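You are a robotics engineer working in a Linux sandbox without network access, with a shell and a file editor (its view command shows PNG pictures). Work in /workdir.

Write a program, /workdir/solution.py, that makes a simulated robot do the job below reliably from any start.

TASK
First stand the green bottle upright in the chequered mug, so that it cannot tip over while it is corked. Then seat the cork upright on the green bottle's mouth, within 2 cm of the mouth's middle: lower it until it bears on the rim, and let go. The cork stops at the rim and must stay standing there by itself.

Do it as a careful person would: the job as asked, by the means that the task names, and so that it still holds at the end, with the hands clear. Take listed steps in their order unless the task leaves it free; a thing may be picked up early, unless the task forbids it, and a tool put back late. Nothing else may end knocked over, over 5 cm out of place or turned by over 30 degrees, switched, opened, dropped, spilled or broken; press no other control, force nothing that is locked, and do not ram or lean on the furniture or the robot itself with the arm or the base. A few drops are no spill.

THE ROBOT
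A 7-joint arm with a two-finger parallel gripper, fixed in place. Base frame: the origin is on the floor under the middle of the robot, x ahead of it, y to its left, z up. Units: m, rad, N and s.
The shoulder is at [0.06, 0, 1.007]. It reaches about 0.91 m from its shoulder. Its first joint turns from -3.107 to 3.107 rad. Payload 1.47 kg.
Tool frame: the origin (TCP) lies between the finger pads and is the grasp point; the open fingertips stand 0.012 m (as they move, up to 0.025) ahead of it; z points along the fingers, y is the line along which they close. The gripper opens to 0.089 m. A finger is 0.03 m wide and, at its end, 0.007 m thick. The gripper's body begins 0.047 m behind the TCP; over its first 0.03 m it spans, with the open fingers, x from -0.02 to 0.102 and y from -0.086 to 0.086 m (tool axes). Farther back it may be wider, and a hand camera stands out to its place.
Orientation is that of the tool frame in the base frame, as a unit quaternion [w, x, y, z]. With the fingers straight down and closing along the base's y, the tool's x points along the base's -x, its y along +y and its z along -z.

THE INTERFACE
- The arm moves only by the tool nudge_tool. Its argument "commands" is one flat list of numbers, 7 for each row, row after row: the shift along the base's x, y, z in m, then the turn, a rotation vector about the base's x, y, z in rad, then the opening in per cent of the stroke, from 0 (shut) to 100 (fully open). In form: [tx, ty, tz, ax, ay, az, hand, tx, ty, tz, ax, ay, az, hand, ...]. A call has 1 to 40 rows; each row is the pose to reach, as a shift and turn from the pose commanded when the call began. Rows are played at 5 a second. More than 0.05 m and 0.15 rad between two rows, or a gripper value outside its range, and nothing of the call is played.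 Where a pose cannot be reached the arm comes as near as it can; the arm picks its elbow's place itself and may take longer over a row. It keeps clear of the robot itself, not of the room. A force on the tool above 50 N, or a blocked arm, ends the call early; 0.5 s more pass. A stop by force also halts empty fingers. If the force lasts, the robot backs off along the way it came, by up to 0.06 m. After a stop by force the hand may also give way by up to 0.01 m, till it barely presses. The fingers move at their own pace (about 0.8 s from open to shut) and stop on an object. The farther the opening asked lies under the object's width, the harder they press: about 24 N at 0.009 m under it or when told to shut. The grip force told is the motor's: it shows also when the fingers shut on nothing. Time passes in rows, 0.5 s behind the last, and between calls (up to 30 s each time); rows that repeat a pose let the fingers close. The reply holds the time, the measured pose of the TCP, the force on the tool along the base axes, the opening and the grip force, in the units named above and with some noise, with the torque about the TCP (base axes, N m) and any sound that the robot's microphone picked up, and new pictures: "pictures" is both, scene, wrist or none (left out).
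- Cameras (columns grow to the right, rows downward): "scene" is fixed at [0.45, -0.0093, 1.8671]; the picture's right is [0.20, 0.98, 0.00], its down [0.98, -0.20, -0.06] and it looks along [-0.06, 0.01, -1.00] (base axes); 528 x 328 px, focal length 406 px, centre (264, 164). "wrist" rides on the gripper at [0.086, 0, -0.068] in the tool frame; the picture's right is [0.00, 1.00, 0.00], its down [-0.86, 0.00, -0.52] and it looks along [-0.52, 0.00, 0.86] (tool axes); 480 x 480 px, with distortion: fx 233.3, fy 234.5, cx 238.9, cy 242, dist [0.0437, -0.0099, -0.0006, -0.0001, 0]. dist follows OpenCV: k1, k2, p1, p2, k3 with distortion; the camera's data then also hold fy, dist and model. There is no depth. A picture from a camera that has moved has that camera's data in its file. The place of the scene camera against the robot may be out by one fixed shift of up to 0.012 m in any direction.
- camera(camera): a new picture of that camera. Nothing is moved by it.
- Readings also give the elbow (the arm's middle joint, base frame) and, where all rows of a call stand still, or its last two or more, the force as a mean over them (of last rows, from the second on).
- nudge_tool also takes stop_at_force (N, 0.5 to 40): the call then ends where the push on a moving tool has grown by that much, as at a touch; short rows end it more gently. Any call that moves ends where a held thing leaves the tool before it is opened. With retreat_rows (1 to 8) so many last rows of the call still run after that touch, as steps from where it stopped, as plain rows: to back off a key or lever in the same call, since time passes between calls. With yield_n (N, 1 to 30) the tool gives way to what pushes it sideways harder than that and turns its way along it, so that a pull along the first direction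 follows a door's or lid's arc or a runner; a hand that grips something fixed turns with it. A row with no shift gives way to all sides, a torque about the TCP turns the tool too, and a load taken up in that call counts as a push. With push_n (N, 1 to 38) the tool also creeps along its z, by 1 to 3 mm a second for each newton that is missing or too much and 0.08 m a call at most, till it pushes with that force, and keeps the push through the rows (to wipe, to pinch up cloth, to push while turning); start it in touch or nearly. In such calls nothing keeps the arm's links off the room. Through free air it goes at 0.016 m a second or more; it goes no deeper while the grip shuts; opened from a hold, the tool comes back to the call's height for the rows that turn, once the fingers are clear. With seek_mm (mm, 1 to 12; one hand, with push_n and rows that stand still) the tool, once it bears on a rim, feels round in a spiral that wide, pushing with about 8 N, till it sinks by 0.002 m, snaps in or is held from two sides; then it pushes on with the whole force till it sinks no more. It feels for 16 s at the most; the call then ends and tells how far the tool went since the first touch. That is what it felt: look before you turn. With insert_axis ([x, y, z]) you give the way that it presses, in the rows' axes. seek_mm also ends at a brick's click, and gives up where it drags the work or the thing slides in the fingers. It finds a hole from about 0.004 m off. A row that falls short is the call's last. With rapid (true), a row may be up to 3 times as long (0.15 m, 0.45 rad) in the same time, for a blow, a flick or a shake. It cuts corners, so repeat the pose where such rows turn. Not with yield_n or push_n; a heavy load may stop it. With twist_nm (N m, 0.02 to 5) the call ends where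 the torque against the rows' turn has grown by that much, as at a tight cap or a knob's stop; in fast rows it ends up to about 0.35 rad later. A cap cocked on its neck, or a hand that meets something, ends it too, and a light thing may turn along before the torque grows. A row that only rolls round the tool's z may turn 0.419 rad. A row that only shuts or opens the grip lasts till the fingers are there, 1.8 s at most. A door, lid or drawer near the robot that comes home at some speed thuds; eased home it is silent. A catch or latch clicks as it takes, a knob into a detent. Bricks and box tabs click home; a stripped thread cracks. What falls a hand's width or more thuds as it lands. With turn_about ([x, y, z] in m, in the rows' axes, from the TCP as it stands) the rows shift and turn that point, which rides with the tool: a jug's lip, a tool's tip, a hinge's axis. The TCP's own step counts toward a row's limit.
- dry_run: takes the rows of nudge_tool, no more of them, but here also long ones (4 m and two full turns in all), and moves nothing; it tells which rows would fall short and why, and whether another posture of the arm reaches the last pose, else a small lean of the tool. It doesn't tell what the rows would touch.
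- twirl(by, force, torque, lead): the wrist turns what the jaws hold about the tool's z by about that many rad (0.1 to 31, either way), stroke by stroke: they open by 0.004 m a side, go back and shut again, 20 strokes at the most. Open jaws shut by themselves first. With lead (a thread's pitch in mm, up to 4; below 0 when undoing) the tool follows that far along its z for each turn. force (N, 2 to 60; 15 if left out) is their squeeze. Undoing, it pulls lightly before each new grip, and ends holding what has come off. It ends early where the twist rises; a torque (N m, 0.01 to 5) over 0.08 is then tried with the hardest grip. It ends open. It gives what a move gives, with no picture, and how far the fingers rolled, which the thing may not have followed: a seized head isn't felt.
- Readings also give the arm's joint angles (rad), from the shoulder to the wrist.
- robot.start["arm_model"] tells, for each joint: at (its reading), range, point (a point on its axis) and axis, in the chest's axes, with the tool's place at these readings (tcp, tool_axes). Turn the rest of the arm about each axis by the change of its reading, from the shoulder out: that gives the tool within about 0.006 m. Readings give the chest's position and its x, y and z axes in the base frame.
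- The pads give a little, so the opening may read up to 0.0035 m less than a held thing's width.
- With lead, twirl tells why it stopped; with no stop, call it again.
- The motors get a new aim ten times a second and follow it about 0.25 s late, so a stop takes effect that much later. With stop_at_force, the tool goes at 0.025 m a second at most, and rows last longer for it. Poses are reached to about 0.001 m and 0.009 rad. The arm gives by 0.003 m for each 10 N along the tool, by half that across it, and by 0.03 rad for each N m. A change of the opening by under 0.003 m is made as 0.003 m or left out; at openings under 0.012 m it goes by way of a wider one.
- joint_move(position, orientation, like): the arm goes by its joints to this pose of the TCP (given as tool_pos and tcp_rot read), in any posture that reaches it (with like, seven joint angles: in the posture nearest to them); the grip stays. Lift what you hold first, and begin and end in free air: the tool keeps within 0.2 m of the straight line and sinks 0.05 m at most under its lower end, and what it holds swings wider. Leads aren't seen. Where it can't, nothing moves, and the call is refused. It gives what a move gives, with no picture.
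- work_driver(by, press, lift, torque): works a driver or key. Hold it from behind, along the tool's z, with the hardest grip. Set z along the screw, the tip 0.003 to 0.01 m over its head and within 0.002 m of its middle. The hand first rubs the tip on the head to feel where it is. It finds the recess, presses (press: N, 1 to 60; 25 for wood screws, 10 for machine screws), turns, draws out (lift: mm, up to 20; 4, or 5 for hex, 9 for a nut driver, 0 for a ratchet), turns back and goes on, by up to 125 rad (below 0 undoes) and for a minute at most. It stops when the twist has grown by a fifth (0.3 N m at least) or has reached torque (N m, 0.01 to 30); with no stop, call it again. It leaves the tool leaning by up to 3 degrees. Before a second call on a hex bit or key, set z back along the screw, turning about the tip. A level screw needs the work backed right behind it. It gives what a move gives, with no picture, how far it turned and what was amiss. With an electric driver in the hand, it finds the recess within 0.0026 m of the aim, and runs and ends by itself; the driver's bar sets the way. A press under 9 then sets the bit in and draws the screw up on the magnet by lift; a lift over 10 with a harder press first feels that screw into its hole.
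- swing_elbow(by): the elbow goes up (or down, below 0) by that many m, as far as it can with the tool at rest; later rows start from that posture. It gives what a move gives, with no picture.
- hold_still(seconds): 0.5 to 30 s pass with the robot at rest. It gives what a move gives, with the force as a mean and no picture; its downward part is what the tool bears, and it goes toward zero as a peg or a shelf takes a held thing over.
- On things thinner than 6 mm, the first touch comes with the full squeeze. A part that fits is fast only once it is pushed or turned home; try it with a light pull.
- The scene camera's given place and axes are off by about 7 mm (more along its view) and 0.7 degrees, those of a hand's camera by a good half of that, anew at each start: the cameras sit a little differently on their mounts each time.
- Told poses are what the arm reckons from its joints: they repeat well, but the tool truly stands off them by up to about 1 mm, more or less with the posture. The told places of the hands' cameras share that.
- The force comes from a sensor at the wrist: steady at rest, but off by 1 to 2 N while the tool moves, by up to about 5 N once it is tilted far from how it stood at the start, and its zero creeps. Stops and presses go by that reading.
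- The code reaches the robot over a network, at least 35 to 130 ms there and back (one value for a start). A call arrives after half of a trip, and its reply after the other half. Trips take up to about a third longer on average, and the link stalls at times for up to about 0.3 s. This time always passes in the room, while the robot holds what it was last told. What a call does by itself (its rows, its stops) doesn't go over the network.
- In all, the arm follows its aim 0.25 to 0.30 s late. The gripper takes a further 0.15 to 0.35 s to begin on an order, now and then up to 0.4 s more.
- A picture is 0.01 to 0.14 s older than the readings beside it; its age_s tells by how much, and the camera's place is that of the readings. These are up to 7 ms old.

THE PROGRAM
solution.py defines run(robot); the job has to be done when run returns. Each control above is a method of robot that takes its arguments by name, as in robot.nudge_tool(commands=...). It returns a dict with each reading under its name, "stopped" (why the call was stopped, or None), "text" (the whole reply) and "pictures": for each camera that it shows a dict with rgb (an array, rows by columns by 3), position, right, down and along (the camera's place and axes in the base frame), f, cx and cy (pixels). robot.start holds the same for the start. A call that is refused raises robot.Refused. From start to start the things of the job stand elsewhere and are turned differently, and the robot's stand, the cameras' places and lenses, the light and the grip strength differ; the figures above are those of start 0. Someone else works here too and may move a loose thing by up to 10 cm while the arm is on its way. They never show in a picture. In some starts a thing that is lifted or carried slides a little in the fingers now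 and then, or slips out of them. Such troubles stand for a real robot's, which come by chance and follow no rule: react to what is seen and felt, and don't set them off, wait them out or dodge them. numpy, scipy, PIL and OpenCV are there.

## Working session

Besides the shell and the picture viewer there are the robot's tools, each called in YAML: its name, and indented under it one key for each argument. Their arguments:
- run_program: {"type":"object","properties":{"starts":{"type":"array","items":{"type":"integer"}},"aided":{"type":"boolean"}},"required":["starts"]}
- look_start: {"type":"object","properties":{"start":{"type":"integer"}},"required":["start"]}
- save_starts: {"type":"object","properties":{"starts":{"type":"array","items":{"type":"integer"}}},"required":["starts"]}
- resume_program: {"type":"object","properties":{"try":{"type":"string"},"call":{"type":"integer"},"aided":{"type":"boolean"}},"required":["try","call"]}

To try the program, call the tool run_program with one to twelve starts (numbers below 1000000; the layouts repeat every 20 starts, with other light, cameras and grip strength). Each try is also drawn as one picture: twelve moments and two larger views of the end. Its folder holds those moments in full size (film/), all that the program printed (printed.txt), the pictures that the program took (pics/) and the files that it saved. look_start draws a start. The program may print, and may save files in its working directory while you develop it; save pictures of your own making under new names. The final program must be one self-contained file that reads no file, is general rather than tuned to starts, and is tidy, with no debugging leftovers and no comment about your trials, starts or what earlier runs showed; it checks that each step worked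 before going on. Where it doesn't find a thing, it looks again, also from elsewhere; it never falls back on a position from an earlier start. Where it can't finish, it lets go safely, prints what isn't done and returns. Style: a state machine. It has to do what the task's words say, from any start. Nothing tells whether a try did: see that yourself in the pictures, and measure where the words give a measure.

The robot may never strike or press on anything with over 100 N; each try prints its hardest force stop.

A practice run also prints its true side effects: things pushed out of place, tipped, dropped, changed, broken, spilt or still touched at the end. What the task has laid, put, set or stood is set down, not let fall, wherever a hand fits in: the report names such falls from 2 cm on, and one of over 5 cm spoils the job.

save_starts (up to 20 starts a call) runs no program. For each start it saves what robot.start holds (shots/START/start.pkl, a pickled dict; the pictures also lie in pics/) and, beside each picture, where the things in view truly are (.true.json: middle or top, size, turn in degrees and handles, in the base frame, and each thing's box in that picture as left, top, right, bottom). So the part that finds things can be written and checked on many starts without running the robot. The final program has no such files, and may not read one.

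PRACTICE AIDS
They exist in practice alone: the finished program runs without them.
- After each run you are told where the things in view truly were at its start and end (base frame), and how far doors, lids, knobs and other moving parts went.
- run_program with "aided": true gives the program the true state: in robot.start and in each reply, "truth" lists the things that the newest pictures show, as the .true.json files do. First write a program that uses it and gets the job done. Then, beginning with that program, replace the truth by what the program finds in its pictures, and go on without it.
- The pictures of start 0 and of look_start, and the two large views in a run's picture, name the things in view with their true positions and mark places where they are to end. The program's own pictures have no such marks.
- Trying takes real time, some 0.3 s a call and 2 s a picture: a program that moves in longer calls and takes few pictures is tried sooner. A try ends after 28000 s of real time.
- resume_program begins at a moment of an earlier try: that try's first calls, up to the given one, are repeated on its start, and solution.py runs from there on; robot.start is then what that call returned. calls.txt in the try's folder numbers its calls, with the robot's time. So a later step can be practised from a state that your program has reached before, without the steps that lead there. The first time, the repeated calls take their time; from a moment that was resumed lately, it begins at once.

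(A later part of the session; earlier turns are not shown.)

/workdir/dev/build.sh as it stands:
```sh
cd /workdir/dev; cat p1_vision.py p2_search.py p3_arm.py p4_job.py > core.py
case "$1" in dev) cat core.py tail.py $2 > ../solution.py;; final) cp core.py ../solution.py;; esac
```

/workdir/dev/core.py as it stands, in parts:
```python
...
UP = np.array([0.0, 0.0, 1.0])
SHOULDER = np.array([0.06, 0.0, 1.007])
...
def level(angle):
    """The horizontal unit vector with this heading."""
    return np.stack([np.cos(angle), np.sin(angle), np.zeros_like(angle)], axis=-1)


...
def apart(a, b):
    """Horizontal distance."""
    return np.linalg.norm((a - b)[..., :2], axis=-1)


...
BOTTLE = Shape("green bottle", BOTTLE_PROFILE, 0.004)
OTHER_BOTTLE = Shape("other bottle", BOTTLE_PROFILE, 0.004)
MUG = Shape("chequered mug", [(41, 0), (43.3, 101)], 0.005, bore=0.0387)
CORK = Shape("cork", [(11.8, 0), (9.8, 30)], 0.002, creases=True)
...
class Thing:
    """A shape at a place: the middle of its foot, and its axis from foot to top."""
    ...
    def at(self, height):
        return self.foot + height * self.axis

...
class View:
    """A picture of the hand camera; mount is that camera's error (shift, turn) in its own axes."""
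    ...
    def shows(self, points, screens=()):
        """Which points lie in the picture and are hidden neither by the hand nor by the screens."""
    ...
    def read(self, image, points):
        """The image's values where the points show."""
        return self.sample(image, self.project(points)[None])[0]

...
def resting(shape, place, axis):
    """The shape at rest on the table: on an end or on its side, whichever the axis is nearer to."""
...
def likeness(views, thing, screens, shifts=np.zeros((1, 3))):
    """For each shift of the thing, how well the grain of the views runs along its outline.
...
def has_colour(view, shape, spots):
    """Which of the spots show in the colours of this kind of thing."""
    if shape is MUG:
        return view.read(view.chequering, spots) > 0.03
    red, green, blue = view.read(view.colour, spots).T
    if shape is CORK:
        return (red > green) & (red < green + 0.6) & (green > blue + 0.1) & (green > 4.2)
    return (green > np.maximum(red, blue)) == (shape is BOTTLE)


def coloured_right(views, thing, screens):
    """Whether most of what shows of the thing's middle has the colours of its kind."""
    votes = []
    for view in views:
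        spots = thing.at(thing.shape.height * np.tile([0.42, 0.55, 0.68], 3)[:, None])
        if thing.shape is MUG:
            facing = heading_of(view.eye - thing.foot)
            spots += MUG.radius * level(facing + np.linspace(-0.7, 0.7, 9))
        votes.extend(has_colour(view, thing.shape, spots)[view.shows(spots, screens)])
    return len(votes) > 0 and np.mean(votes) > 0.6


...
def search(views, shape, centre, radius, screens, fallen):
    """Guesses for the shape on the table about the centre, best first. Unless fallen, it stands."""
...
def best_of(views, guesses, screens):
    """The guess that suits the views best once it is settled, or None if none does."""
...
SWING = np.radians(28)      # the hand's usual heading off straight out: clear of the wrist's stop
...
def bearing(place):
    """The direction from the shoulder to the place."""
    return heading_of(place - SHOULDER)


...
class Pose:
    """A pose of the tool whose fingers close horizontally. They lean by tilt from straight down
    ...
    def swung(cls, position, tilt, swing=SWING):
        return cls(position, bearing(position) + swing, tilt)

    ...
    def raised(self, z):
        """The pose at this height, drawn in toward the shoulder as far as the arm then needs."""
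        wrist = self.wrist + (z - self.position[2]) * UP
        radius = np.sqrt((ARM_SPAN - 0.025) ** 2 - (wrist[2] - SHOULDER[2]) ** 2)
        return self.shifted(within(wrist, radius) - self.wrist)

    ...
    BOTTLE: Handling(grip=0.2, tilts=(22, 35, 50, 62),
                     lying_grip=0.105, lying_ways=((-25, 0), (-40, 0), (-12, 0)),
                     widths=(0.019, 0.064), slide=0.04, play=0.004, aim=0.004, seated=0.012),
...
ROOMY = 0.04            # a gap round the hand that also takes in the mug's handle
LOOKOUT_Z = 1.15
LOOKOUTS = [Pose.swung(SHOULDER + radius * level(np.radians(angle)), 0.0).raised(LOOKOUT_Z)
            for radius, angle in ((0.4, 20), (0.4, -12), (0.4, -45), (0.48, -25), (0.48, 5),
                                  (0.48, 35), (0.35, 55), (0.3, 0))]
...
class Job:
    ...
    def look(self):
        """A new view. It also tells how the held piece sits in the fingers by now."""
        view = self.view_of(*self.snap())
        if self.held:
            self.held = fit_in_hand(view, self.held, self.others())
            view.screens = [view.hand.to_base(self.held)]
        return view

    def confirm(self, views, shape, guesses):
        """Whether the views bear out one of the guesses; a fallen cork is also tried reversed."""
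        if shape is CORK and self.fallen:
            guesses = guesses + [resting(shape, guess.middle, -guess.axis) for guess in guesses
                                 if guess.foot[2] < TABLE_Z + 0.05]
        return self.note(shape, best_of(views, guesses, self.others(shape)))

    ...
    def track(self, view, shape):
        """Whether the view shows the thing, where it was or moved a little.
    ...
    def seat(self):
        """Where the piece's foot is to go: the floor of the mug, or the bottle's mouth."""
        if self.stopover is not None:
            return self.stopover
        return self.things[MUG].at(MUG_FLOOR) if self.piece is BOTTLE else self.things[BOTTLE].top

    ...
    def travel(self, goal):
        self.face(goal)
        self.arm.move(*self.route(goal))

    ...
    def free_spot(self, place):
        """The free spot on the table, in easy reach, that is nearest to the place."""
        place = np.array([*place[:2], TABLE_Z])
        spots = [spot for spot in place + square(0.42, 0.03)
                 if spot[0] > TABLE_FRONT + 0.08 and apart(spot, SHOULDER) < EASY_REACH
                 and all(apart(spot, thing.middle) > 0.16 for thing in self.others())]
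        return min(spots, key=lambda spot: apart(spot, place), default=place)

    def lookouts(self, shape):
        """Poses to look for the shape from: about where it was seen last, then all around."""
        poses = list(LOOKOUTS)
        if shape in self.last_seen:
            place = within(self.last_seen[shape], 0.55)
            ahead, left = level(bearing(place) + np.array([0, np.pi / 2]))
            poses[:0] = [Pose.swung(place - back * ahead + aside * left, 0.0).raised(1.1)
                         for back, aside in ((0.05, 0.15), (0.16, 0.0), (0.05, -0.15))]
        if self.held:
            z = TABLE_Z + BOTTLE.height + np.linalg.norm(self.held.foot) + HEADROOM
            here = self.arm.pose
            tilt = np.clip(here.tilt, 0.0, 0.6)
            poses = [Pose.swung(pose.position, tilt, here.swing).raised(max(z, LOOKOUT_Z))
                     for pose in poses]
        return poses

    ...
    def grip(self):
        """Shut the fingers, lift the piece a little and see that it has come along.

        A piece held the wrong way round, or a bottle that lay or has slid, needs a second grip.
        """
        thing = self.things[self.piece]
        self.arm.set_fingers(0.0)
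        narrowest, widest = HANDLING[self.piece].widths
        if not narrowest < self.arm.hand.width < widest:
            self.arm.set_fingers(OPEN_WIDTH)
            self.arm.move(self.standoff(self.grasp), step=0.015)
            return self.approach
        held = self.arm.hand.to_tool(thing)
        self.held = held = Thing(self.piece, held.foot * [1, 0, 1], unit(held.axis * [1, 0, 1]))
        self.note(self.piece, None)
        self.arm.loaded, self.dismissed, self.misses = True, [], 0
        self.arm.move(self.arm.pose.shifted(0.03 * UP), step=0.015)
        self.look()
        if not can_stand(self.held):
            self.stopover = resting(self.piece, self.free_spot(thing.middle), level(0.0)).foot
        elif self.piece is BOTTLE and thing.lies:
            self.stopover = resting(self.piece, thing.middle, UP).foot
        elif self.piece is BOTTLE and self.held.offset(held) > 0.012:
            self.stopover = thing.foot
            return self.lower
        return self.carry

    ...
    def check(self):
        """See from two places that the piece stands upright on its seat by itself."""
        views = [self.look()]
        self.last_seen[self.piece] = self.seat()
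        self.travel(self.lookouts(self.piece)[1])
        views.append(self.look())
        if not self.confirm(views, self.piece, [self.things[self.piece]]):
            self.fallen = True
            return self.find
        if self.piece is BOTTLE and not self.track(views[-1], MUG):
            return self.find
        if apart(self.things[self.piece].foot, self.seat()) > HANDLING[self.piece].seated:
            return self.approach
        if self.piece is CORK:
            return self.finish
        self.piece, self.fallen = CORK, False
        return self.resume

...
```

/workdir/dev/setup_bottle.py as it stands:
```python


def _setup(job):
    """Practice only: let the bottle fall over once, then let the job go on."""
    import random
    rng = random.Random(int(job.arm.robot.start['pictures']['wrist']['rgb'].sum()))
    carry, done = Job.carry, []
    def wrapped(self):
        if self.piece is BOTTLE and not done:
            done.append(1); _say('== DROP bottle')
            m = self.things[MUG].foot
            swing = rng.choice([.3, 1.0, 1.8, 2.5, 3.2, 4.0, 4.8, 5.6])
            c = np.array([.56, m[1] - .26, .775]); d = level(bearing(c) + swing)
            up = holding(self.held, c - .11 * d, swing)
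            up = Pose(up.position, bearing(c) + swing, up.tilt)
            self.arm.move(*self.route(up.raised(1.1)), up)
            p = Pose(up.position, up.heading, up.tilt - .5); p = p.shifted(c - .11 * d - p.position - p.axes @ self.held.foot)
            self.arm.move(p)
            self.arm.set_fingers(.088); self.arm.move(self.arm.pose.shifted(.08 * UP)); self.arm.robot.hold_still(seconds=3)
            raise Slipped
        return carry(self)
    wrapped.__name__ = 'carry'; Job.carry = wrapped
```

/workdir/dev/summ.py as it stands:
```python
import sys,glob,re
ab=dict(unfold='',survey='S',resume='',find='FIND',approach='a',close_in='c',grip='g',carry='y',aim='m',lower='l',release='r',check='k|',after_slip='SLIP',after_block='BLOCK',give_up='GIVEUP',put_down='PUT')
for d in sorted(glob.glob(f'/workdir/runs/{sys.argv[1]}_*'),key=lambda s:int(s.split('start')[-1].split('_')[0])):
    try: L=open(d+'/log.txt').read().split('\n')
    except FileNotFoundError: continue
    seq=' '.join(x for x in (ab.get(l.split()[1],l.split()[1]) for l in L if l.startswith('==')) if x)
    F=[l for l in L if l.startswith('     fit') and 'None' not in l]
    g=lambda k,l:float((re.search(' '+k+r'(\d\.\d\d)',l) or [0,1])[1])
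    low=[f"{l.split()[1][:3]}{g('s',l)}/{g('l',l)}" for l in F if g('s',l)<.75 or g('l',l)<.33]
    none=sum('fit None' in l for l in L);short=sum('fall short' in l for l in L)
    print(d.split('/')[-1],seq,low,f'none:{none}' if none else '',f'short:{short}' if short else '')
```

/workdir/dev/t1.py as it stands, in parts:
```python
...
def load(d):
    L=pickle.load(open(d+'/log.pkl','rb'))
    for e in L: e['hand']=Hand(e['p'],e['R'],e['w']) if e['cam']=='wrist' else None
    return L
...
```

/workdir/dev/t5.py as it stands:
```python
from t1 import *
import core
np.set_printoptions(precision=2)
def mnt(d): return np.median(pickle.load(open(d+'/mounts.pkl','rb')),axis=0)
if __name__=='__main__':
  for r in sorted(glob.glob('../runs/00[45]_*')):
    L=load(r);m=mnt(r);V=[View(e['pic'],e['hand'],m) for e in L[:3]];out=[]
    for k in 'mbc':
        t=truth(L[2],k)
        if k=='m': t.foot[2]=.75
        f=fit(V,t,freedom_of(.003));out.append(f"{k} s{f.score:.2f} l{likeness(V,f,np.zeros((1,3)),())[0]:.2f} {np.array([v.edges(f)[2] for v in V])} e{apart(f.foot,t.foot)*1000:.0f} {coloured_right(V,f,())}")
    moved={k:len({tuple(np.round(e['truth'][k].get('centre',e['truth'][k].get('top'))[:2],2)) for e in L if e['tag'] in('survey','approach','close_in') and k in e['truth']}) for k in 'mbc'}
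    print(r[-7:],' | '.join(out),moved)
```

View /workdir/dev/z.png

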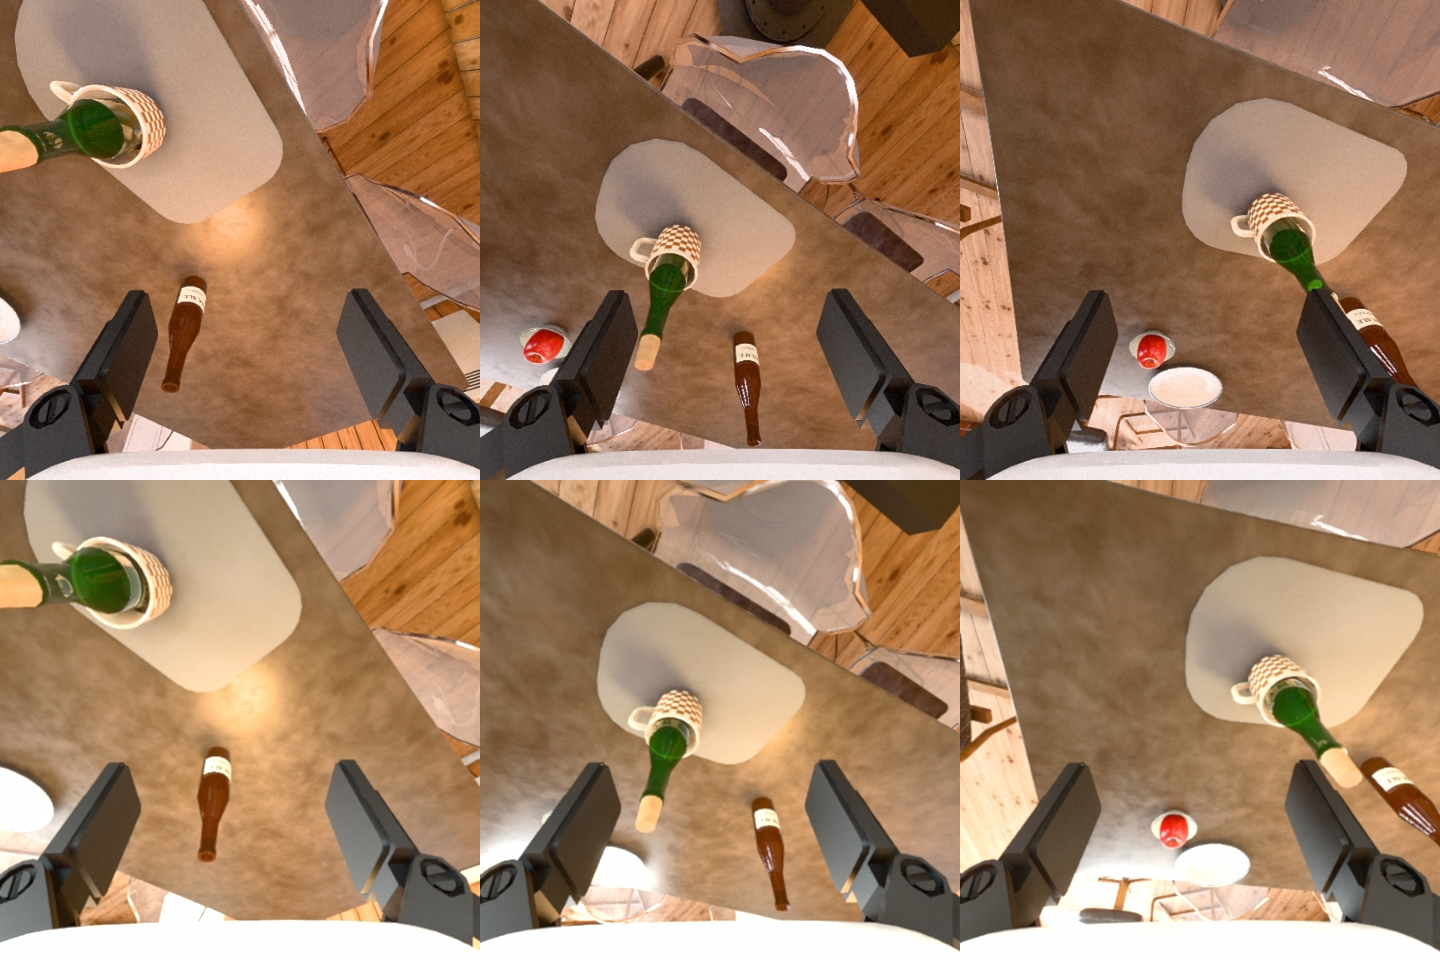

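```bash
cd /workdir/dev; python3 - <<'E'
s=open('p4_job.py').read()
s=s.replace('''        views = [self.look()]
        self.last_seen[self.piece] = self.seat()
        self.travel(self.lookouts(self.piece)[1])
        views.append(self.look())
''','''        views, seat = [], self.seat()
        ahead, left = level(bearing(seat) + SWING + np.array([0, np.pi / 2]))
        for aside in (-0.05, 0.05):
            self.travel(Pose.swung(seat - 0.1 * ahead + aside * left, 0.0).raised(CLOSE_LOOK_Z))
            views.append(self.look())
        self.last_seen[self.piece] = seat
''')
s=s.replace("if self.piece is BOTTLE and not self.track(views[-1], MUG):","if self.piece is BOTTLE and not self.confirm(views, MUG, [self.things[MUG]]):")
s=s.replace("LOOKOUT_Z = 1.15\n","LOOKOUT_Z = 1.15\nCLOSE_LOOK_Z = 1.1\n")
s=s.replace('''            poses[:0] = [Pose.swung(place - back * ahead + aside * left, 0.0).raised(1.1)
''','''            poses[:0] = [Pose.swung(place - back * ahead + aside * left, 0.0).raised(CLOSE_LOOK_Z)
''')
open('p4_job.py','w').write(s)
E
sh build.sh dev setup_bottle.py; awk 'length>100' core.py; python3 -c "import core"; grep -n "def after_block" -A8 core.py
```

```text
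1186:    def after_block(self):
1187-        """A move was stopped or refused: rise and look again."""
1188-        self.arm.feel(self.arm.pose.shifted(0.04 * UP), force=10)
1189-        if not self.held:
1190-            self.arm.set_fingers(OPEN_WIDTH)
1191-            self.note(self.piece, None)
1192-        return self.resume
1193-
1194-    def give_up(self):
```

run_program:
  starts: [43,58,103,105,106,109]
  aided: true

```text
start 43: the program ran to its end; ended at 218 s after 118 calls; force stops 0; side effects: none; picture: runs/018_start43/film.png
truly, at the start (base frame, m): deposit bottle middle [0.432, -0.237, 0.862], turned -28.0 degrees; table mug top [0.58, 0.11, 0.758], turned -75.0 degrees; bottle cork middle [0.5, 0.4, 0.765], turned -90.0 degrees
truly, at the end (base frame, m): deposit bottle middle [0.58, 0.108, 0.87], turned 76.0 degrees; bottle cork middle [0.58, 0.109, 0.998], turned -120.0 degrees; chequered mug middle [0.585, 0.092, 0.802], turned -75.0 degrees; place mat middle [0.546, 0.123, 0.751], turned -90.0 degrees
The green bottle has slipped out of the fingers.
The green bottle stands in the mug and the cork stands on its mouth.

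start 58: the program ran to its end; ended at 194 s after 112 calls; force stops 0; side effects: none; picture: runs/018_start58/film.png
truly, at the start (base frame, m): deposit bottle middle [0.574, -0.383, 0.862], turned 73.0 degrees; table mug top [0.58, 0.06, 0.758], turned -75.0 degrees; bottle cork middle [0.5, 0.35, 0.765], turned -90.0 degrees; chequered mug middle [0.585, 0.042, 0.802], turned -75.0 degrees
truly, at the end (base frame, m): deposit bottle middle [0.579, 0.06, 0.87], turned 115.0 degrees; bottle cork middle [0.579, 0.06, 0.998], turned -133.0 degrees; chequered mug middle [0.585, 0.042, 0.802], turned -75.0 degrees; place mat middle [0.546, 0.073, 0.751], turned -90.0 degrees
The green bottle has slipped out of the fingers.
The green bottle stands in the mug and the cork stands on its mouth.

start 103: the program ran to its end; ended at 136 s after 76 calls; force stops 0; side effects: none; picture: runs/018_start103/film.png
truly, at the start (base frame, m): deposit bottle middle [0.432, -0.237, 0.862], turned -28.0 degrees; table mug top [0.58, 0.11, 0.758], turned -75.0 degrees; bottle cork middle [0.5, 0.4, 0.765], turned -90.0 degrees
truly, at the end (base frame, m): deposit bottle middle [0.579, 0.109, 0.87], turned 100.0 degrees; bottle cork middle [0.579, 0.108, 0.998], turned -114.0 degrees; chequered mug middle [0.585, 0.092, 0.802], turned -75.0 degrees; place mat middle [0.546, 0.123, 0.751], turned -90.0 degrees
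The green bottle has slipped out of the fingers.
The green bottle stands in the mug and the cork stands on its mouth.

start 105: the program ran to its end; ended at 215 s after 119 calls; force stops 0; side effects: none; picture: runs/018_start105/film.png
truly, at the start (base frame, m): deposit bottle middle [0.446, -0.249, 0.862], turned -152.0 degrees; table mug top [0.58, 0.06, 0.758], turned -75.0 degrees; bottle cork middle [0.5, 0.35, 0.765], turned -90.0 degrees
truly, at the end (base frame, m): deposit bottle middle [0.58, 0.056, 0.87], turned -173.0 degrees; bottle cork middle [0.58, 0.057, 0.998], turned -121.0 degrees; chequered mug middle [0.585, 0.042, 0.802], turned -75.0 degrees; place mat middle [0.546, 0.073, 0.751], turned -90.0 degrees
The green bottle has slipped out of the fingers.
The green bottle stands in the mug and the cork stands on its mouth.

start 106: the program ran to its end; ended at 109 s after 67 calls; force stops 0; side effects: none; picture: runs/018_start106/film.png
truly, at the start (base frame, m): deposit bottle middle [0.816, -0.1, 0.862], turned 131.0 degrees; table mug top [0.63, 0.06, 0.758], turned -75.0 degrees; bottle cork middle [0.55, 0.35, 0.765], turned -90.0 degrees; chequered mug middle [0.635, 0.042, 0.802], turned -75.0 degrees; place mat middle [0.596, 0.073, 0.751], turned -90.0 degrees
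truly, at the end (base frame, m): deposit bottle middle [0.632, 0.06, 0.87], turned 151.0 degrees; bottle cork middle [0.631, 0.059, 0.998], turned -120.0 degrees; chequered mug middle [0.635, 0.042, 0.802], turned -75.0 degrees; place mat middle [0.596, 0.073, 0.751], turned -90.0 degrees
The green bottle stands in the mug and the cork stands on its mouth.

start 109: the program ran to its end; ended at 1367 s after 379 calls; force stops 0; side effects: none; picture: runs/018_start109/film.png
truly, at the start (base frame, m): deposit bottle middle [0.38, -0.305, 0.862], turned -126.0 degrees; table mug top [0.53, 0.01, 0.758], turned -75.0 degrees; bottle cork middle [0.45, 0.3, 0.765], turned -90.0 degrees
truly, at the end (base frame, m): deposit bottle middle [0.6, -0.252, 0.78], turned -98.0 degrees; table mug top [0.53, 0.01, 0.758], turned -75.0 degrees; bottle cork middle [0.45, 0.3, 0.765], turned -90.0 degrees; chequered mug middle [0.535, -0.008, 0.802], turned -75.0 degrees; place mat middle [0.496, 0.024, 0.751], turned -90.0 degrees; deposit bottle middle [0.7, 0.3, 0.862], turned -90.0 degrees
The green bottle has slipped out of the fingers.
The green bottle is not in the mug and the cork is not on the bottle: the green bottle is nowhere to be found within reach.
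```

```bash
cd /workdir/dev; python3 summ.py 018; cut -c1-170 ../runs/018_start109/log.txt | awk '/== DROP/{f=1} f' | sed -n '1,90p'; grep -h -A8 "== check" ../runs/018_*/log.txt | grep "fit" | sed 's/\[.*ax\[0. 0. 1.\]//'
```

```text
018_start43 S a c g l r a c g DROP SLIP FIND a c g y m l r a c g y m l r k| a a c g y m l r k| ['bot0.68/1.0', 'bot0.7/1.0']  
018_start58 S a c g DROP SLIP FIND a c g y m l r a c g y m l r k| a c FIND a c g y m l r k| [] none:1 
018_start103 S a c g DROP SLIP FIND a c g y m l r k| a c g y m l r k| ['cor0.9/0.3']  
018_start105 S a c g DROP SLIP FIND a c g y m l y m l y m l r a c g y m l r k| a c g y m l r k| ['bot0.74/1.0']  
018_start106 S a c g l r a c g DROP BLOCK y m l r k| a c g y m l r k| []  
018_start109 S a c g DROP SLIP FIND a FIND a FIND a FIND a FIND a FIND a FIND FIND a FIND a FIND a FIND a FIND a FIND FIND a FIND a FIND a FIND a FIND GIVEUP ['bot0.6/0.33', 'bot0.62/0.27', 'bot0.82/0.32', 'bot0.71/0.26', 'bot0.67/0.27', 'bot0.6/0.35', 'bot0.63/0.35', 'bot0.69/0.29', 'bot0.64/0.32'] none:134 
== DROP bottle
  #16 nudge_tool t27.4 [0.4541, -0.2327, 0.9735] w0.0281 F[-0.1, 0.1, -2.5] q[-0.1 -0.3 -0.5  2.4  0.   0.6  2.7]  
  #17 nudge_tool t29.4 [0.5489, -0.2483, 0.9483] w0.0281 F[0.0, 0.3, -2.9] q[-0.1  0.4 -0.5  1.6  0.1  1.3  2.7]  
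  #18 nudge_tool t31.5 [0.5477, -0.2484, 0.9484] w0.0881 F[0.6, -0.2, -0.2] q[-0.1  0.4 -0.5  1.6  0.1  1.3  2.7]  
  #19 nudge_tool t33.0 [0.5478, -0.2483, 1.0294] w0.0881 F[0.3, 0.2, -0.2] q[-0.1  0.4 -0.5  1.4  0.1  1.5  2.7]  
  #20 hold_still t36.7 [0.5478, -0.2482, 1.029] w0.0881 F[0.2, 0.2, -0.2] q[-0.1  0.4 -0.5  1.4  0.1  1.5  2.7]  
== after_slip green bottle
  #21 nudge_tool t38.8 [0.5319, -0.0849, 1.0992] w0.0881 F[-0.1, 0.0, -0.1] q[ 0.1  0.  -0.3  1.7  0.   1.5  2.7]  
  #22 nudge_tool t40.1 [0.532, -0.0854, 1.0991] w0.0881 F[0.1, 0.0, 0.0] q[ 0.1  0.  -0.3  1.7  0.   1.5  2.7]  
== resume green bottle
== find green bottle
  #23 dry every row is in reach
  #24 nudge_tool t41.3 [0.5318, -0.0853, 1.1001] w0.0881 F[0.3, 0.2, -0.1] q[ 0.1  0.  -0.3  1.7  0.   1.5  2.7]  
  #25 shot 6 b[0.6, -0.252, 0.78]90 m[0.53, 0.01, 0.758] c[0.45, 0.3, 0.765]0
  #26 dry every row is in reach
  #27 nudge_tool t43.8 [0.3637, -0.1647, 1.0995] w0.0881 F[0.2, 0.3, -0.3] q[ 0.  -0.5 -0.4  2.1 -0.2  1.5  2.8]  
  #28 shot 7 b[0.6, -0.252, 0.78]90 m[0.53, 0.01, 0.758] c[0.45, 0.3, 0.765]0
  #29 dry every row is in reach
  #30 nudge_tool t46.4 [0.3893, -0.3492, 1.101] w0.0881 F[0.2, 0.4, 0.0] q[-0.1  0.  -0.7  1.6  0.   1.5  2.6]  
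  #31 shot 8 b[0.6, -0.252, 0.78]90 m[0.53, 0.01, 0.758] c[0.45, 0.3, 0.765]0
     search green bottle 0.25 True 3 0 7.7s
     fit None green bottle
     search green bottle 0.95 True 3 0 8.6s
     fit None 
  #32 dry every row is in reach
  #33 nudge_tool t67.2 [0.4355, 0.1379, 1.1497] w0.0881 F[0.1, 0.2, -0.2] q[ 0.4 -0.2 -0.   1.8 -0.   1.6  2.7]  
  #34 shot 9 b[0.6, -0.252, 0.78]90 m[0.53, 0.01, 0.758] c[0.45, 0.3, 0.765]0
     search green bottle 0.25 True 3 3 5.2s
     fit bottle [ 0.494  -0.2384  0.7792] ax[ 0.99  -0.142  0.   ] s1.00 l0.71 d [ -40.8 -248.3   21.2]
== resume green bottle
== approach green bottle
== find green bottle
  #35 dry every row is in reach
  #36 nudge_tool t75.7 [0.5326, -0.0865, 1.1] w0.0881 F[-0.1, -0.1, -0.1] q[ 0.1  0.  -0.3  1.6  0.   1.5  2.6]  
  #37 shot 10 b[0.6, -0.252, 0.78]90 m[0.53, 0.01, 0.758] c[0.45, 0.3, 0.765]0
  #38 dry every row is in reach
  #39 nudge_tool t78.2 [0.3637, -0.1641, 1.0999] w0.0881 F[-0.1, 0.5, 0.0] q[ 0.  -0.5 -0.4  2.1 -0.2  1.5  2.8]  
  #40 shot 11 b[0.6, -0.252, 0.78]90 m[0.53, 0.01, 0.758] c[0.45, 0.3, 0.765]0
  #41 dry every row is in reach
  #42 nudge_tool t80.8 [0.3887, -0.3495, 1.1006] w0.0881 F[0.4, 0.3, -0.1] q[-0.1  0.  -0.7  1.6  0.   1.5  2.6]  
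  #43 shot 12 b[0.6, -0.252, 0.78]90 m[0.53, 0.01, 0.758] c[0.45, 0.3, 0.765]0
     search green bottle 0.25 True 3 0 8.6s
     fit None green bottle
     search green bottle 0.95 True 3 0 9.6s
     fit None 
  #44 dry every row is in reach
  #45 nudge_tool t103.7 [0.4361, 0.1379, 1.1492] w0.0881 F[0.2, 0.1, -0.4] q[ 0.4 -0.2 -0.   1.8 -0.   1.6  2.7]  
  #46 shot 13 b[0.6, -0.252, 0.78]90 m[0.53, 0.01, 0.758] c[0.45, 0.3, 0.765]0
     search green bottle 0.25 True 3 2 6.2s
     fit bottle [ 0.6118 -0.2537  0.7792] ax[-0.993  0.119  0.   ] s0.60 l0.33 d [  77.  -263.5   21.2]
== resume green bottle
== approach green bottle
  #47 nudge_tool t111.3 [0.4362, 0.1371, 1.1503] w0.0881 F[-0.1, 0.0, -0.5] q[ 0.4 -0.2 -0.   1.8 -0.   1.6  2.7]  
  #48 joint_move t115.6 [0.4244, -0.2081, 1.15] w0.0881 F[0.4, 0.0, 0.1] q[-0.4 -0.2 -0.1  1.7 -0.   1.6 -0.4]  
  #49 dry every row is in reach
  #50 nudge_tool t118.8 [0.4765, -0.2377, 0.8456] w0.0881 F[-0.1, 0.1, 0.2] q[-0.3  0.1 -0.2  2.5  0.8  0.2 -1.1]  
  #51 shot 14 b[0.6, -0.252, 0.78]90 m[0.53, 0.01, 0.758] c[0.45, 0.3, 0.765]0
     fit None green bottle
== find green bottle
  #52 nudge_tool t123.8 [0.477, -0.2371, 1.1508] w0.0881 F[-0.4, 0.3, -0.4] q[-0.3 -0.3 -0.2  2.   0.1  1.1 -0.5]  
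  #53 joint_move t128.2 [0.4737, -0.0742, 1.15] w0.0881 F[0.3, 0.1, 0.3] q[-0.2 -0.2  0.1  1.7  0.   1.6  2.6]  
  #54 dry every row is in reach
  #55 nudge_tool t129.8 [0.5314, -0.0856, 1.0996] w0.0881 F[0.0, -0.2, -0.2] q[-0.2  0.   0.1  1.6  0.   1.5  2.7]  
  #56 shot 15 b[0.6, -0.252, 0.78]90 m[0.53, 0.01, 0.758] c[0.45, 0.3, 0.765]0
  #57 dry every row is in reach
  #58 nudge_tool t132.4 [0.3641, -0.1648, 1.1005] w0.0881 F[0.0, 0.0, -0.1] q[-0.3 -0.4 -0.1  2.1 -0.1  1.5  2.7]  
  #59 shot 16 b[0.6, -0.252, 0.78]90 m[0.53, 0.01, 0.758] c[0.45, 0.3, 0.765]0
  #60 dry every row is in reach
  #61 nudge_tool t135.0 [0.3891, -0.3496, 1.0998] w0.0881 F[-0.1, 0.0, -0.4] q[-0.5  0.  -0.3  1.6  0.   1.5  2.6]  
  #62 shot 17 b[0.6, -0.252, 0.78]90 m[0.53, 0.01, 0.758] c[0.45, 0.3, 0.765]0
     search green bottle 0.25 True 3 0 9.1s
     fit None green bottle
     search green bottle 0.95 True 3 1 9.7s
     fit bottle [ 0.4996 -0.2396  0.7792] ax[ 0.991 -0.133  0.   ] s0.92 l0.66 d [-19.8   0.7   0. ]
== resume green bottle
== approach green bottle
== find green bottle
  #63 dry every row is in reach
  #64 nudge_tool t157.4 [0.5319, -0.0843, 1.1002] w0.0881 F[0.0, 0.0, -0.4] q[-0.2  0.  -0.   1.6 -0.   1.5  2.7]  
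  #65 shot 18 b[0.6, -0.252, 0.78]90 m[0.53, 0.01, 0.758] c[0.45, 0.3, 0.765]0
  #66 dry every row is in reach
  #67 nudge_tool t160.0 [0.3629, -0.1653, 1.0999] w0.0881 F[0.1, 0.0, -0.3] q[-0.3 -0.5 -0.1  2.1 -0.1  1.5  2.7]  
  #68 shot 19 b[0.6, -0.252, 0.78]90 m[0.53, 0.01, 0.758] c[0.45, 0.3, 0.765]0
  #69 dry every row is in reach
  #70 nudge_tool t162.6 [0.3898, -0.3491, 1.0997] w0.0881 F[-0.2, -0.1, -0.4] q[-0.5  0.  -0.3  1.6  0.   1.5  2.6]  
  #71 shot 20 b[0.6, -0.252, 0.78]90 m[0.53, 0.01, 0.758] c[0.45, 0.3, 0.765]0
     search green bottle 0.25 True 3 0 8.5s
     fit None green bottle
     search green bottle 0.95 True 3 0 8.8s
     fit None 
     fit bottle  s0.99 l0.76 d [-3.4 -3.7  0. ]
     fit ed mug  s0.96 l0.69 d [-1.  -2.2  0. ]
     fit cork  s0.99 l0.64 d [ 0.1 -0.9  0. ]
     fit bottle  s0.99 l0.78 d [ 0.7 -0.6  0. ]
     fit ed mug  s0.98 l0.70 d [-0.6 -0.4  0. ]
     fit cork  s1.00 l0.67 d [ 0.4 -0.6  0. ]
     fit bottle  s0.98 l0.77 d [-0.5  0.1  0. ]
     fit ed mug  s0.96 l0.67 d [-1.6 -1.7  0. ]
     fit cork  s1.00 l0.68 d [-1.3 -0.9  0. ]
     fit bottle  s0.99 l0.78 d [-3.4 -2.3  0. ]
     fit ed mug  s0.98 l0.70 d [-1.9  1.2  0. ]
     fit cork  s1.00 l0.66 d [-1.6 -0.5  0. ]
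     fit bottle  s0.97 l0.74 d [-2.  -0.9  0. ]
     fit ed mug  s0.98 l0.72 d [-1.4  0.8  0. ]
     fit cork  s1.00 l0.66 d [-2.5 -0.2  0. ]
```

```bash
cd /workdir/dev; cat > t33.py <<'E'
from t5 import *
S={s.name:s for s in (MUG,BOTTLE,OTHER_BOTTLE,CORK)}
r='../runs/018_start109';L=load(r);m=mnt(r)
V=[View(L[k]['pic'],L[k]['hand'],m) for k in (6,7,8)]
T={k:Thing(S[k],*x) for k,x in L[8]['things'].items()};sc=list(T.values())
t=Thing(BOTTLE,np.array([.494,-.2384,.7792]),np.array([.99,-.142,0]))
print(likeness(V,t,sc),coloured_right(V,t,sc))
for v in V:
    spots=t.at(.225*np.array([.42,.55,.68])[:,None]);print(v.read(v.colour,spots).round(2).tolist(),v.shows(spots,sc))
cv2.imwrite('z.png',np.hstack([L[k]['pic']['rgb'] for k in (6,7,8)])[...,::-1])
E
python3 t33.py
```

```text
[0.71] False
[[4.949999809265137, 4.949999809265137, 4.440000057220459], [4.489999771118164, 4.420000076293945, 3.5299999713897705], [4.239999771118164, 4.260000228881836, 3.3499999046325684]] [ True  True  True]
[[5.360000133514404, 5.260000228881836, 4.989999771118164], [4.53000020980835, 4.460000038146973, 3.5799999237060547], [5.380000114440918, 5.369999885559082, 5.349999904632568]] [ True  True  True]
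[[5.510000228881836, 5.449999809265137, 5.289999961853027], [4.480000019073486, 4.46999979019165, 3.549999952316284], [5.309999942779541, 5.309999942779541, 5.289999961853027]] [ True  True  True]
```

View /workdir/dev/z.png

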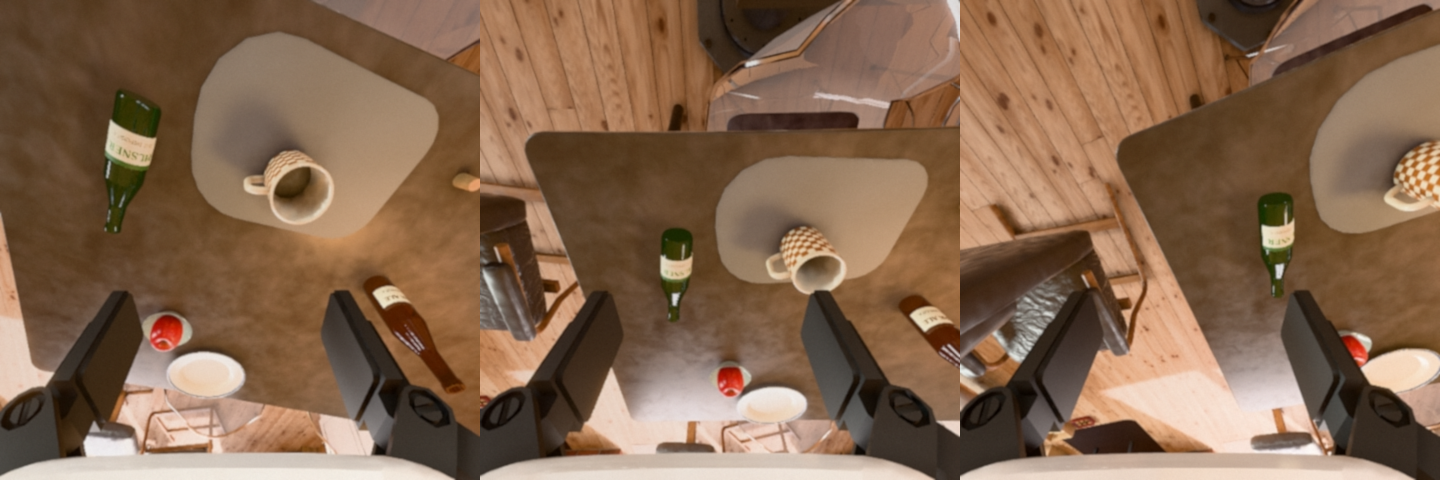

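```bash
cd /workdir/dev; cat > t34.py <<'E'
from t5 import *
S={s.name:s for s in (MUG,BOTTLE,OTHER_BOTTLE,CORK)}
from collections import defaultdict
R=defaultdict(list)
def shares(V,t,sc):
    o=[]
    for H in (np.array([.42,.55,.68]),np.linspace(.1,.9,9)):
        votes=[]
        for v in V:
            sp=t.at(.225*H[:,None]);votes.extend(has_colour(v,BOTTLE,sp)[v.shows(sp,sc)])
        o.append(np.mean(votes) if votes else np.nan)
    return o
for r in sorted(glob.glob('../runs/00[5-9]_*')+glob.glob('../runs/01[0-8]_*')):
    try: L=load(r);m=mnt(r)
    except Exception: continue
    if len(L)<5: continue
    mk=lambda i:View(L[i]['pic'],L[i]['hand'],m)
    if r[8:11]!='012':
        T={k:Thing(S[k],*x) for k,x in L[3]['things'].items()};V=[mk(i) for i in range(3)]
        for n in('green bottle','other bottle'):
            if n in T: R['survey',n].append((*shares(V,T[n],[t for k,t in T.items() if k!=n]),r))
    for i,e in enumerate(L[:40]):
        if e['tag']=='close_in' and 'green bottle' in e['things'] and e['things']['green bottle'][0][2]!=.758 and L[i-1]['tag']=='approach':
            T={k:Thing(S[k],*x) for k,x in e['things'].items()};t=T.pop('green bottle')
            R['approach','lies' if t.lies else 'stands'].append((*shares([mk(i-1)],t,list(T.values())),r))
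            if L[i-2]['tag']=='find': R['find','lies' if t.lies else 'stands'].append((*shares([mk(i-2),mk(i-3),mk(i-4)],t,list(T.values())),r))
for k,a in R.items():
    A=np.array([x[:2] for x in a]);print(k,len(a),'old',np.sort(A[:,0])[:6],np.nanmax(A[:,0]),'new',np.sort(A[:,1])[:6],np.nanmax(A[:,1]))
E
python3 t34.py
```

```text
('survey', 'green bottle') 102 old [0.67 0.67 0.83 0.83 0.83 0.83] 1.0 new [0.44 0.47 0.58 0.61 0.61 0.64] 1.0
('survey', 'other bottle') 104 old [0. 0. 0. 0. 0. 0.] 0.0 new [0. 0. 0. 0. 0. 0.] 0.2222222222222222
('approach', 'stands') 158 old [1. 1. 1. 1. 1. 1.] 1.0 new [0.78 0.78 0.78 0.78 0.78 0.78] 1.0
('find', 'stands') 19 old [0.67 0.67 0.89 0.89 1.   1.  ] 1.0 new [0.41 0.56 0.68 0.74 0.76 0.85] 1.0
('approach', 'lies') 5 old [1. 1. 1. 1. 1.] 1.0 new [0.56 0.67 0.67 0.78 0.89] 0.8888888888888888
('find', 'lies') 5 old [0.75 0.75 0.89 0.89 0.89] 0.8888888888888888 new [0.48 0.54 0.85 0.93 0.96] 0.9629629629629629
```

```bash
cd /workdir/dev; cat > t35.py <<'E'
from t5 import *
S={s.name:s for s in (MUG,BOTTLE,OTHER_BOTTLE,CORK)}
from collections import defaultdict
R=defaultdict(list)
H=np.linspace(.1,.9,9)
def cols(V,t,sc):
    out=[]
    for v in V:
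        sp=t.at(.225*H[:,None]);c=v.read(v.colour,sp);c[~v.shows(sp,sc)]=np.nan;out.append(c)
    return np.array(out)
for r in sorted(glob.glob('../runs/00[5-9]_*')+glob.glob('../runs/01[0-8]_*')):
    try: L=load(r);m=mnt(r)
    except Exception: continue
    if len(L)<5: continue
    mk=lambda i:View(L[i]['pic'],L[i]['hand'],m)
    if r[8:11]!='012':
        T={k:Thing(S[k],*x) for k,x in L[3]['things'].items()};V=[mk(i) for i in range(3)]
        for n in('green bottle','other bottle'):
            if n in T: R['survey',n].append(cols(V,T[n],[t for k,t in T.items() if k!=n]))
        if 'green bottle' in T: R['survey','table'].append(cols(V,resting(BOTTLE,[.7,-.05],UP) if apart(T['green bottle'].foot,np.array([.7,-.05,0]))>.15 else resting(BOTTLE,[.45,-.2],UP),list(T.values())))
    for i,e in enumerate(L[:40]):
        if e['tag']=='close_in' and 'green bottle' in e['things'] and e['things']['green bottle'][0][2]!=.758 and L[i-1]['tag']=='approach':
            T={k:Thing(S[k],*x) for k,x in e['things'].items()};t=T.pop('green bottle')
            R['approach','lies' if t.lies else 'stands'].append(cols([mk(i-1)],t,list(T.values())))
            if L[i-2]['tag']=='find': R['find','lies' if t.lies else 'stands'].append(cols([mk(i-2),mk(i-3),mk(i-4)],t,list(T.values())))
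    if r.endswith('018_start109'): R['find','lies'].append(cols([mk(6),mk(7),mk(8)],Thing(BOTTLE,np.array([.494,-.2384,.7792]),np.array([.99,-.142,0])),[]))
pickle.dump(dict(R),open('cols.pkl','wb'))
for k,a in R.items():
    a=[x for x in a if np.isfinite(x).any()]
    print(k,len(a))
    for name,f in dict(median=lambda d:np.nanmedian(d),q70=lambda d:np.nanpercentile(d,70),q80=lambda d:np.nanpercentile(d,80),mean=np.nanmean).items():
        v=np.sort([f(x[...,1]-x[...,0]) for x in a]);print('   ',name,v[:5],v[-4:])
E
python3 t35.py
```

```text
('survey', 'green bottle') 102
    median [-0.   -0.    0.02  0.04  0.04] [0.39 0.41 0.43 0.44]
    q70 [0.05 0.11 0.11 0.12 0.12] [0.48 0.51 0.52 0.55]
    q80 [0.19 0.19 0.2  0.21 0.22] [0.51 0.54 0.58 0.58]
    mean [0.03 0.06 0.08 0.09 0.1 ] [0.38 0.39 0.43 0.43]
('survey', 'other bottle') 104
    median [-0.65 -0.64 -0.64 -0.64 -0.63] [-0.49 -0.49 -0.44 -0.39]
    q70 [-0.63 -0.62 -0.61 -0.61 -0.6 ] [-0.36 -0.3  -0.28 -0.23]
    q80 [-0.46 -0.42 -0.41 -0.41 -0.41] [-0.11 -0.1  -0.09 -0.03]
    mean [-0.55 -0.54 -0.53 -0.53 -0.53] [-0.43 -0.41 -0.41 -0.36]
('survey', 'table') 102
    median [-0.33 -0.32 -0.32 -0.31 -0.31] [-0.2  -0.19 -0.19 -0.19]
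    q70 [-0.32 -0.31 -0.31 -0.3  -0.3 ] [-0.2  -0.19 -0.18 -0.18]
    q80 [-0.31 -0.31 -0.31 -0.3  -0.3 ] [-0.17 -0.17 -0.17 -0.16]
    mean [-0.33 -0.32 -0.32 -0.31 -0.3 ] [-0.2  -0.19 -0.19 -0.18]
('approach', 'stands') 158
    median [0.02 0.06 0.07 0.08 0.08] [0.59 0.63 0.64 0.65]
    q70 [0.03 0.08 0.08 0.08 0.09] [0.65 0.69 0.69 0.7 ]
    q80 [0.05 0.09 0.12 0.12 0.12] [0.72 0.72 0.74 0.75]
    mean [0.   0.05 0.08 0.08 0.08] [0.55 0.57 0.59 0.6 ]
('find', 'stands') 19
    median [-0.02  0.05  0.08  0.14  0.17] [0.3  0.3  0.33 0.42]
    q70 [0.09 0.13 0.16 0.22 0.24] [0.39 0.42 0.44 0.48]
    q80 [0.16 0.19 0.2  0.27 0.28] [0.41 0.48 0.54 0.55]
    mean [0.01 0.08 0.09 0.13 0.17] [0.29 0.3  0.35 0.4 ]
('approach', 'lies') 5
    median [0.02 0.02 0.03 0.11 0.13] [0.02 0.03 0.11 0.13]
    q70 [0.03 0.05 0.13 0.14 0.28] [0.05 0.13 0.14 0.28]
    q80 [0.11 0.13 0.14 0.16 0.38] [0.13 0.14 0.16 0.38]
    mean [0.04 0.05 0.07 0.08 0.14] [0.05 0.07 0.08 0.14]
('find', 'lies') 6
    median [-0.03 -0.    0.02  0.07  0.08] [0.02 0.07 0.08 0.1 ]
    q70 [-0.01  0.06  0.07  0.13  0.15] [0.07 0.13 0.15 0.17]
    q80 [0.   0.08 0.08 0.16 0.16] [0.08 0.16 0.16 0.19]
    mean [-0.04  0.    0.    0.09  0.1 ] [0.   0.09 0.1  0.11]
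```

```bash
cd /workdir/dev; python3 - <<'E'
import pickle,numpy as np
np.set_printoptions(precision=2,suppress=True,linewidth=200)
R=pickle.load(open('cols.pkl','rb'))
for b in (0.08,0.12,0.16):
  print(b)
  for k,a in R.items():
    v=[]
    for x in a:
        x=x[np.isfinite(x[...,0])]
        if len(x): v.append(np.mean(x[:,1]>np.maximum(x[:,0],x[:,2])-b))
    v=np.sort(v);print('  ',k,v[:5],v[-5:])
E
```

```text
0.08
   ('survey', 'green bottle') [0.67 0.72 0.72 0.76 0.76] [1. 1. 1. 1. 1.]
   ('survey', 'other bottle') [0. 0. 0. 0. 0.] [0.22 0.22 0.22 0.22 0.25]
   ('survey', 'table') [0. 0. 0. 0. 0.] [0.   0.   0.   0.   0.12]
   ('approach', 'stands') [0.78 0.78 0.88 0.88 0.88] [1. 1. 1. 1. 1.]
   ('find', 'stands') [0.59 0.8  0.83 0.89 0.92] [1. 1. 1. 1. 1.]
   ('approach', 'lies') [0.89 0.89 0.89 0.89 1.  ] [0.89 0.89 0.89 0.89 1.  ]
   ('find', 'lies') [0.7  0.71 0.78 0.93 1.  ] [0.71 0.78 0.93 1.   1.  ]
0.12
   ('survey', 'green bottle') [0.76 0.83 0.83 0.83 0.83] [1. 1. 1. 1. 1.]
   ('survey', 'other bottle') [0. 0. 0. 0. 0.] [0.27 0.27 0.27 0.27 0.29]
   ('survey', 'table') [0. 0. 0. 0. 0.] [0.04 0.08 0.12 0.12 0.12]
   ('approach', 'stands') [0.78 0.88 0.89 1.   1.  ] [1. 1. 1. 1. 1.]
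   ('find', 'stands') [0.71 0.84 0.89 0.93 0.96] [1. 1. 1. 1. 1.]
   ('approach', 'lies') [0.89 0.89 0.89 0.89 1.  ] [0.89 0.89 0.89 0.89 1.  ]
   ('find', 'lies') [0.87 0.88 0.93 1.   1.  ] [0.88 0.93 1.   1.   1.  ]
0.16
   ('survey', 'green bottle') [0.88 0.9  0.92 0.94 0.94] [1. 1. 1. 1. 1.]
   ('survey', 'other bottle') [0.11 0.19 0.22 0.22 0.22] [0.27 0.27 0.27 0.27 0.29]
   ('survey', 'table') [0. 0. 0. 0. 0.] [0.12 0.12 0.12 0.12 0.21]
   ('approach', 'stands') [0.89 0.89 1.   1.   1.  ] [1. 1. 1. 1. 1.]
   ('find', 'stands') [0.88 0.92 0.93 1.   1.  ] [1. 1. 1. 1. 1.]
   ('approach', 'lies') [1. 1. 1. 1. 1.] [1. 1. 1. 1. 1.]
   ('find', 'lies') [0.91 1.   1.   1.   1.  ] [1. 1. 1. 1. 1.]
```

```bash
cd /workdir/dev; python3 - <<'E'
s=open('p2_search.py').read()
s=s.replace("return (green > np.maximum(red, blue)) == (shape is BOTTLE)","return (green > np.maximum(red, blue) - 0.12) == (shape is BOTTLE)")
s=s.replace('''    """Whether most of what shows of the thing's middle has the colours of its kind."""
    votes = []
    for view in views:
        spots = thing.at(thing.shape.height * np.tile([0.42, 0.55, 0.68], 3)[:, None])
''','''    """Whether most of what shows of the thing has the colours of its kind."""
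    votes = []
    low, high = (0.42, 0.68) if thing.shape in (MUG, CORK) else (0.1, 0.9)
    for view in views:
        spots = thing.at(thing.shape.height * np.linspace(low, high, 9)[:, None])
''')
s=s.replace("np.mean(votes) > 0.6","np.mean(votes) > 0.5")
open('p2_search.py','w').write(s)
s=open('p4_job.py').read()
s=s.replace("lying_grip=0.105, lying_ways=((-25, 0), (-40, 0), (-12, 0)),","lying_grip=0.105, lying_ways=((-25, 0), (-40, 0), (-12, 0), (-35, 180)),")
s=s.replace("self.stopover = resting(self.piece, self.free_spot(thing.middle), level(0.0)).foot","self.stopover = self.free_spot(thing.middle) + self.piece.radius * UP")
open('p4_job.py','w').write(s)
E
sh build.sh; awk 'length>100' core.py
cat > t36.py <<'E'
# replay the survey of all logged runs with the present core
from t5 import *
import multiprocessing as mp
cv2.setNumThreads(1)
def work(r):
    try: L=load(r);m=mnt(r)
    except Exception: return None
    if len(L)<5 or r[8:11]=='012': return None
    V=[View(L[i]['pic'],L[i]['hand'],m) for i in range(3)];T={};o=[];t0=time.process_time()
    for s in (MUG,BOTTLE,OTHER_BOTTLE,CORK):
        sc=list(T.values());t=best_of(V,search(V,s,SHOULDER,.95,sc,False),sc)
        if t: T[s]=t
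        old=L[3]['things'].get(s.name)
        o.append('-' if t is None and old is None else 'LOST' if t is None else 'NEW' if old is None else round(float(apart(t.foot,old[0]))*1000))
    return r[8:],o,round(time.process_time()-t0,1)
if __name__=='__main__':
    with mp.Pool(2) as p: R=[x for x in p.map(work,sorted(glob.glob('../runs/00[5-9]_*')+glob.glob('../runs/01[0-8]_*')),1) if x]
    print(len(R),np.mean([x[2] for x in R]))
    for x in R:
        if any(isinstance(v,str) or v>3 for v in x[1]): print(x)
E
timeout 570 python3 t36.py
```

```text
104 5.5442307692307695
('005_start24', [0, 0, 4, 0], 5.5)
('005_start26', [0, 0, 0, 'NEW'], 5.9)
('005_start29', [0, 'NEW', 0, 0], 5.6)
('005_start34', [0, 'NEW', 0, 0], 5.7)
('008_start58', [1, 0, 6, 1], 6.1)
('009_start58', [0, 0, 6, 0], 5.6)
('010_start74', [1, 1, 4, 1], 5.5)
('010_start75', [0, 0, 5, 0], 5.5)
('010_start79', [2, 1, 8, 3], 6.5)
('011_start64', [0, 0, 4, 0], 5.6)
('011_start66', [0, 0, 7, 0], 5.5)
('018_start58', [0, 0, 4, 0], 5.4)
```

```bash
cd /workdir/dev; sed -e 's/swing = rng.choice(\[.*\])/swing = rng.choice([.25, .3, .5, 5.9])/' -e 's/c = np.array(\[.56, m\[1\] - .26, .775\])/c = np.array([rng.uniform(.56, .6), m[1] - .26, .775])/' setup_bottle.py > setup_bottle2.py; grep -n "rng" setup_bottle2.py; sh build.sh dev setup_bottle2.py
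```

```text
6:    rng = random.Random(int(job.arm.robot.start['pictures']['wrist']['rgb'].sum()))
12:            swing = rng.choice([.25, .3, .5, 5.9])
13:            c = np.array([rng.uniform(.56, .6), m[1] - .26, .775]); d = level(bearing(c) + swing)
```

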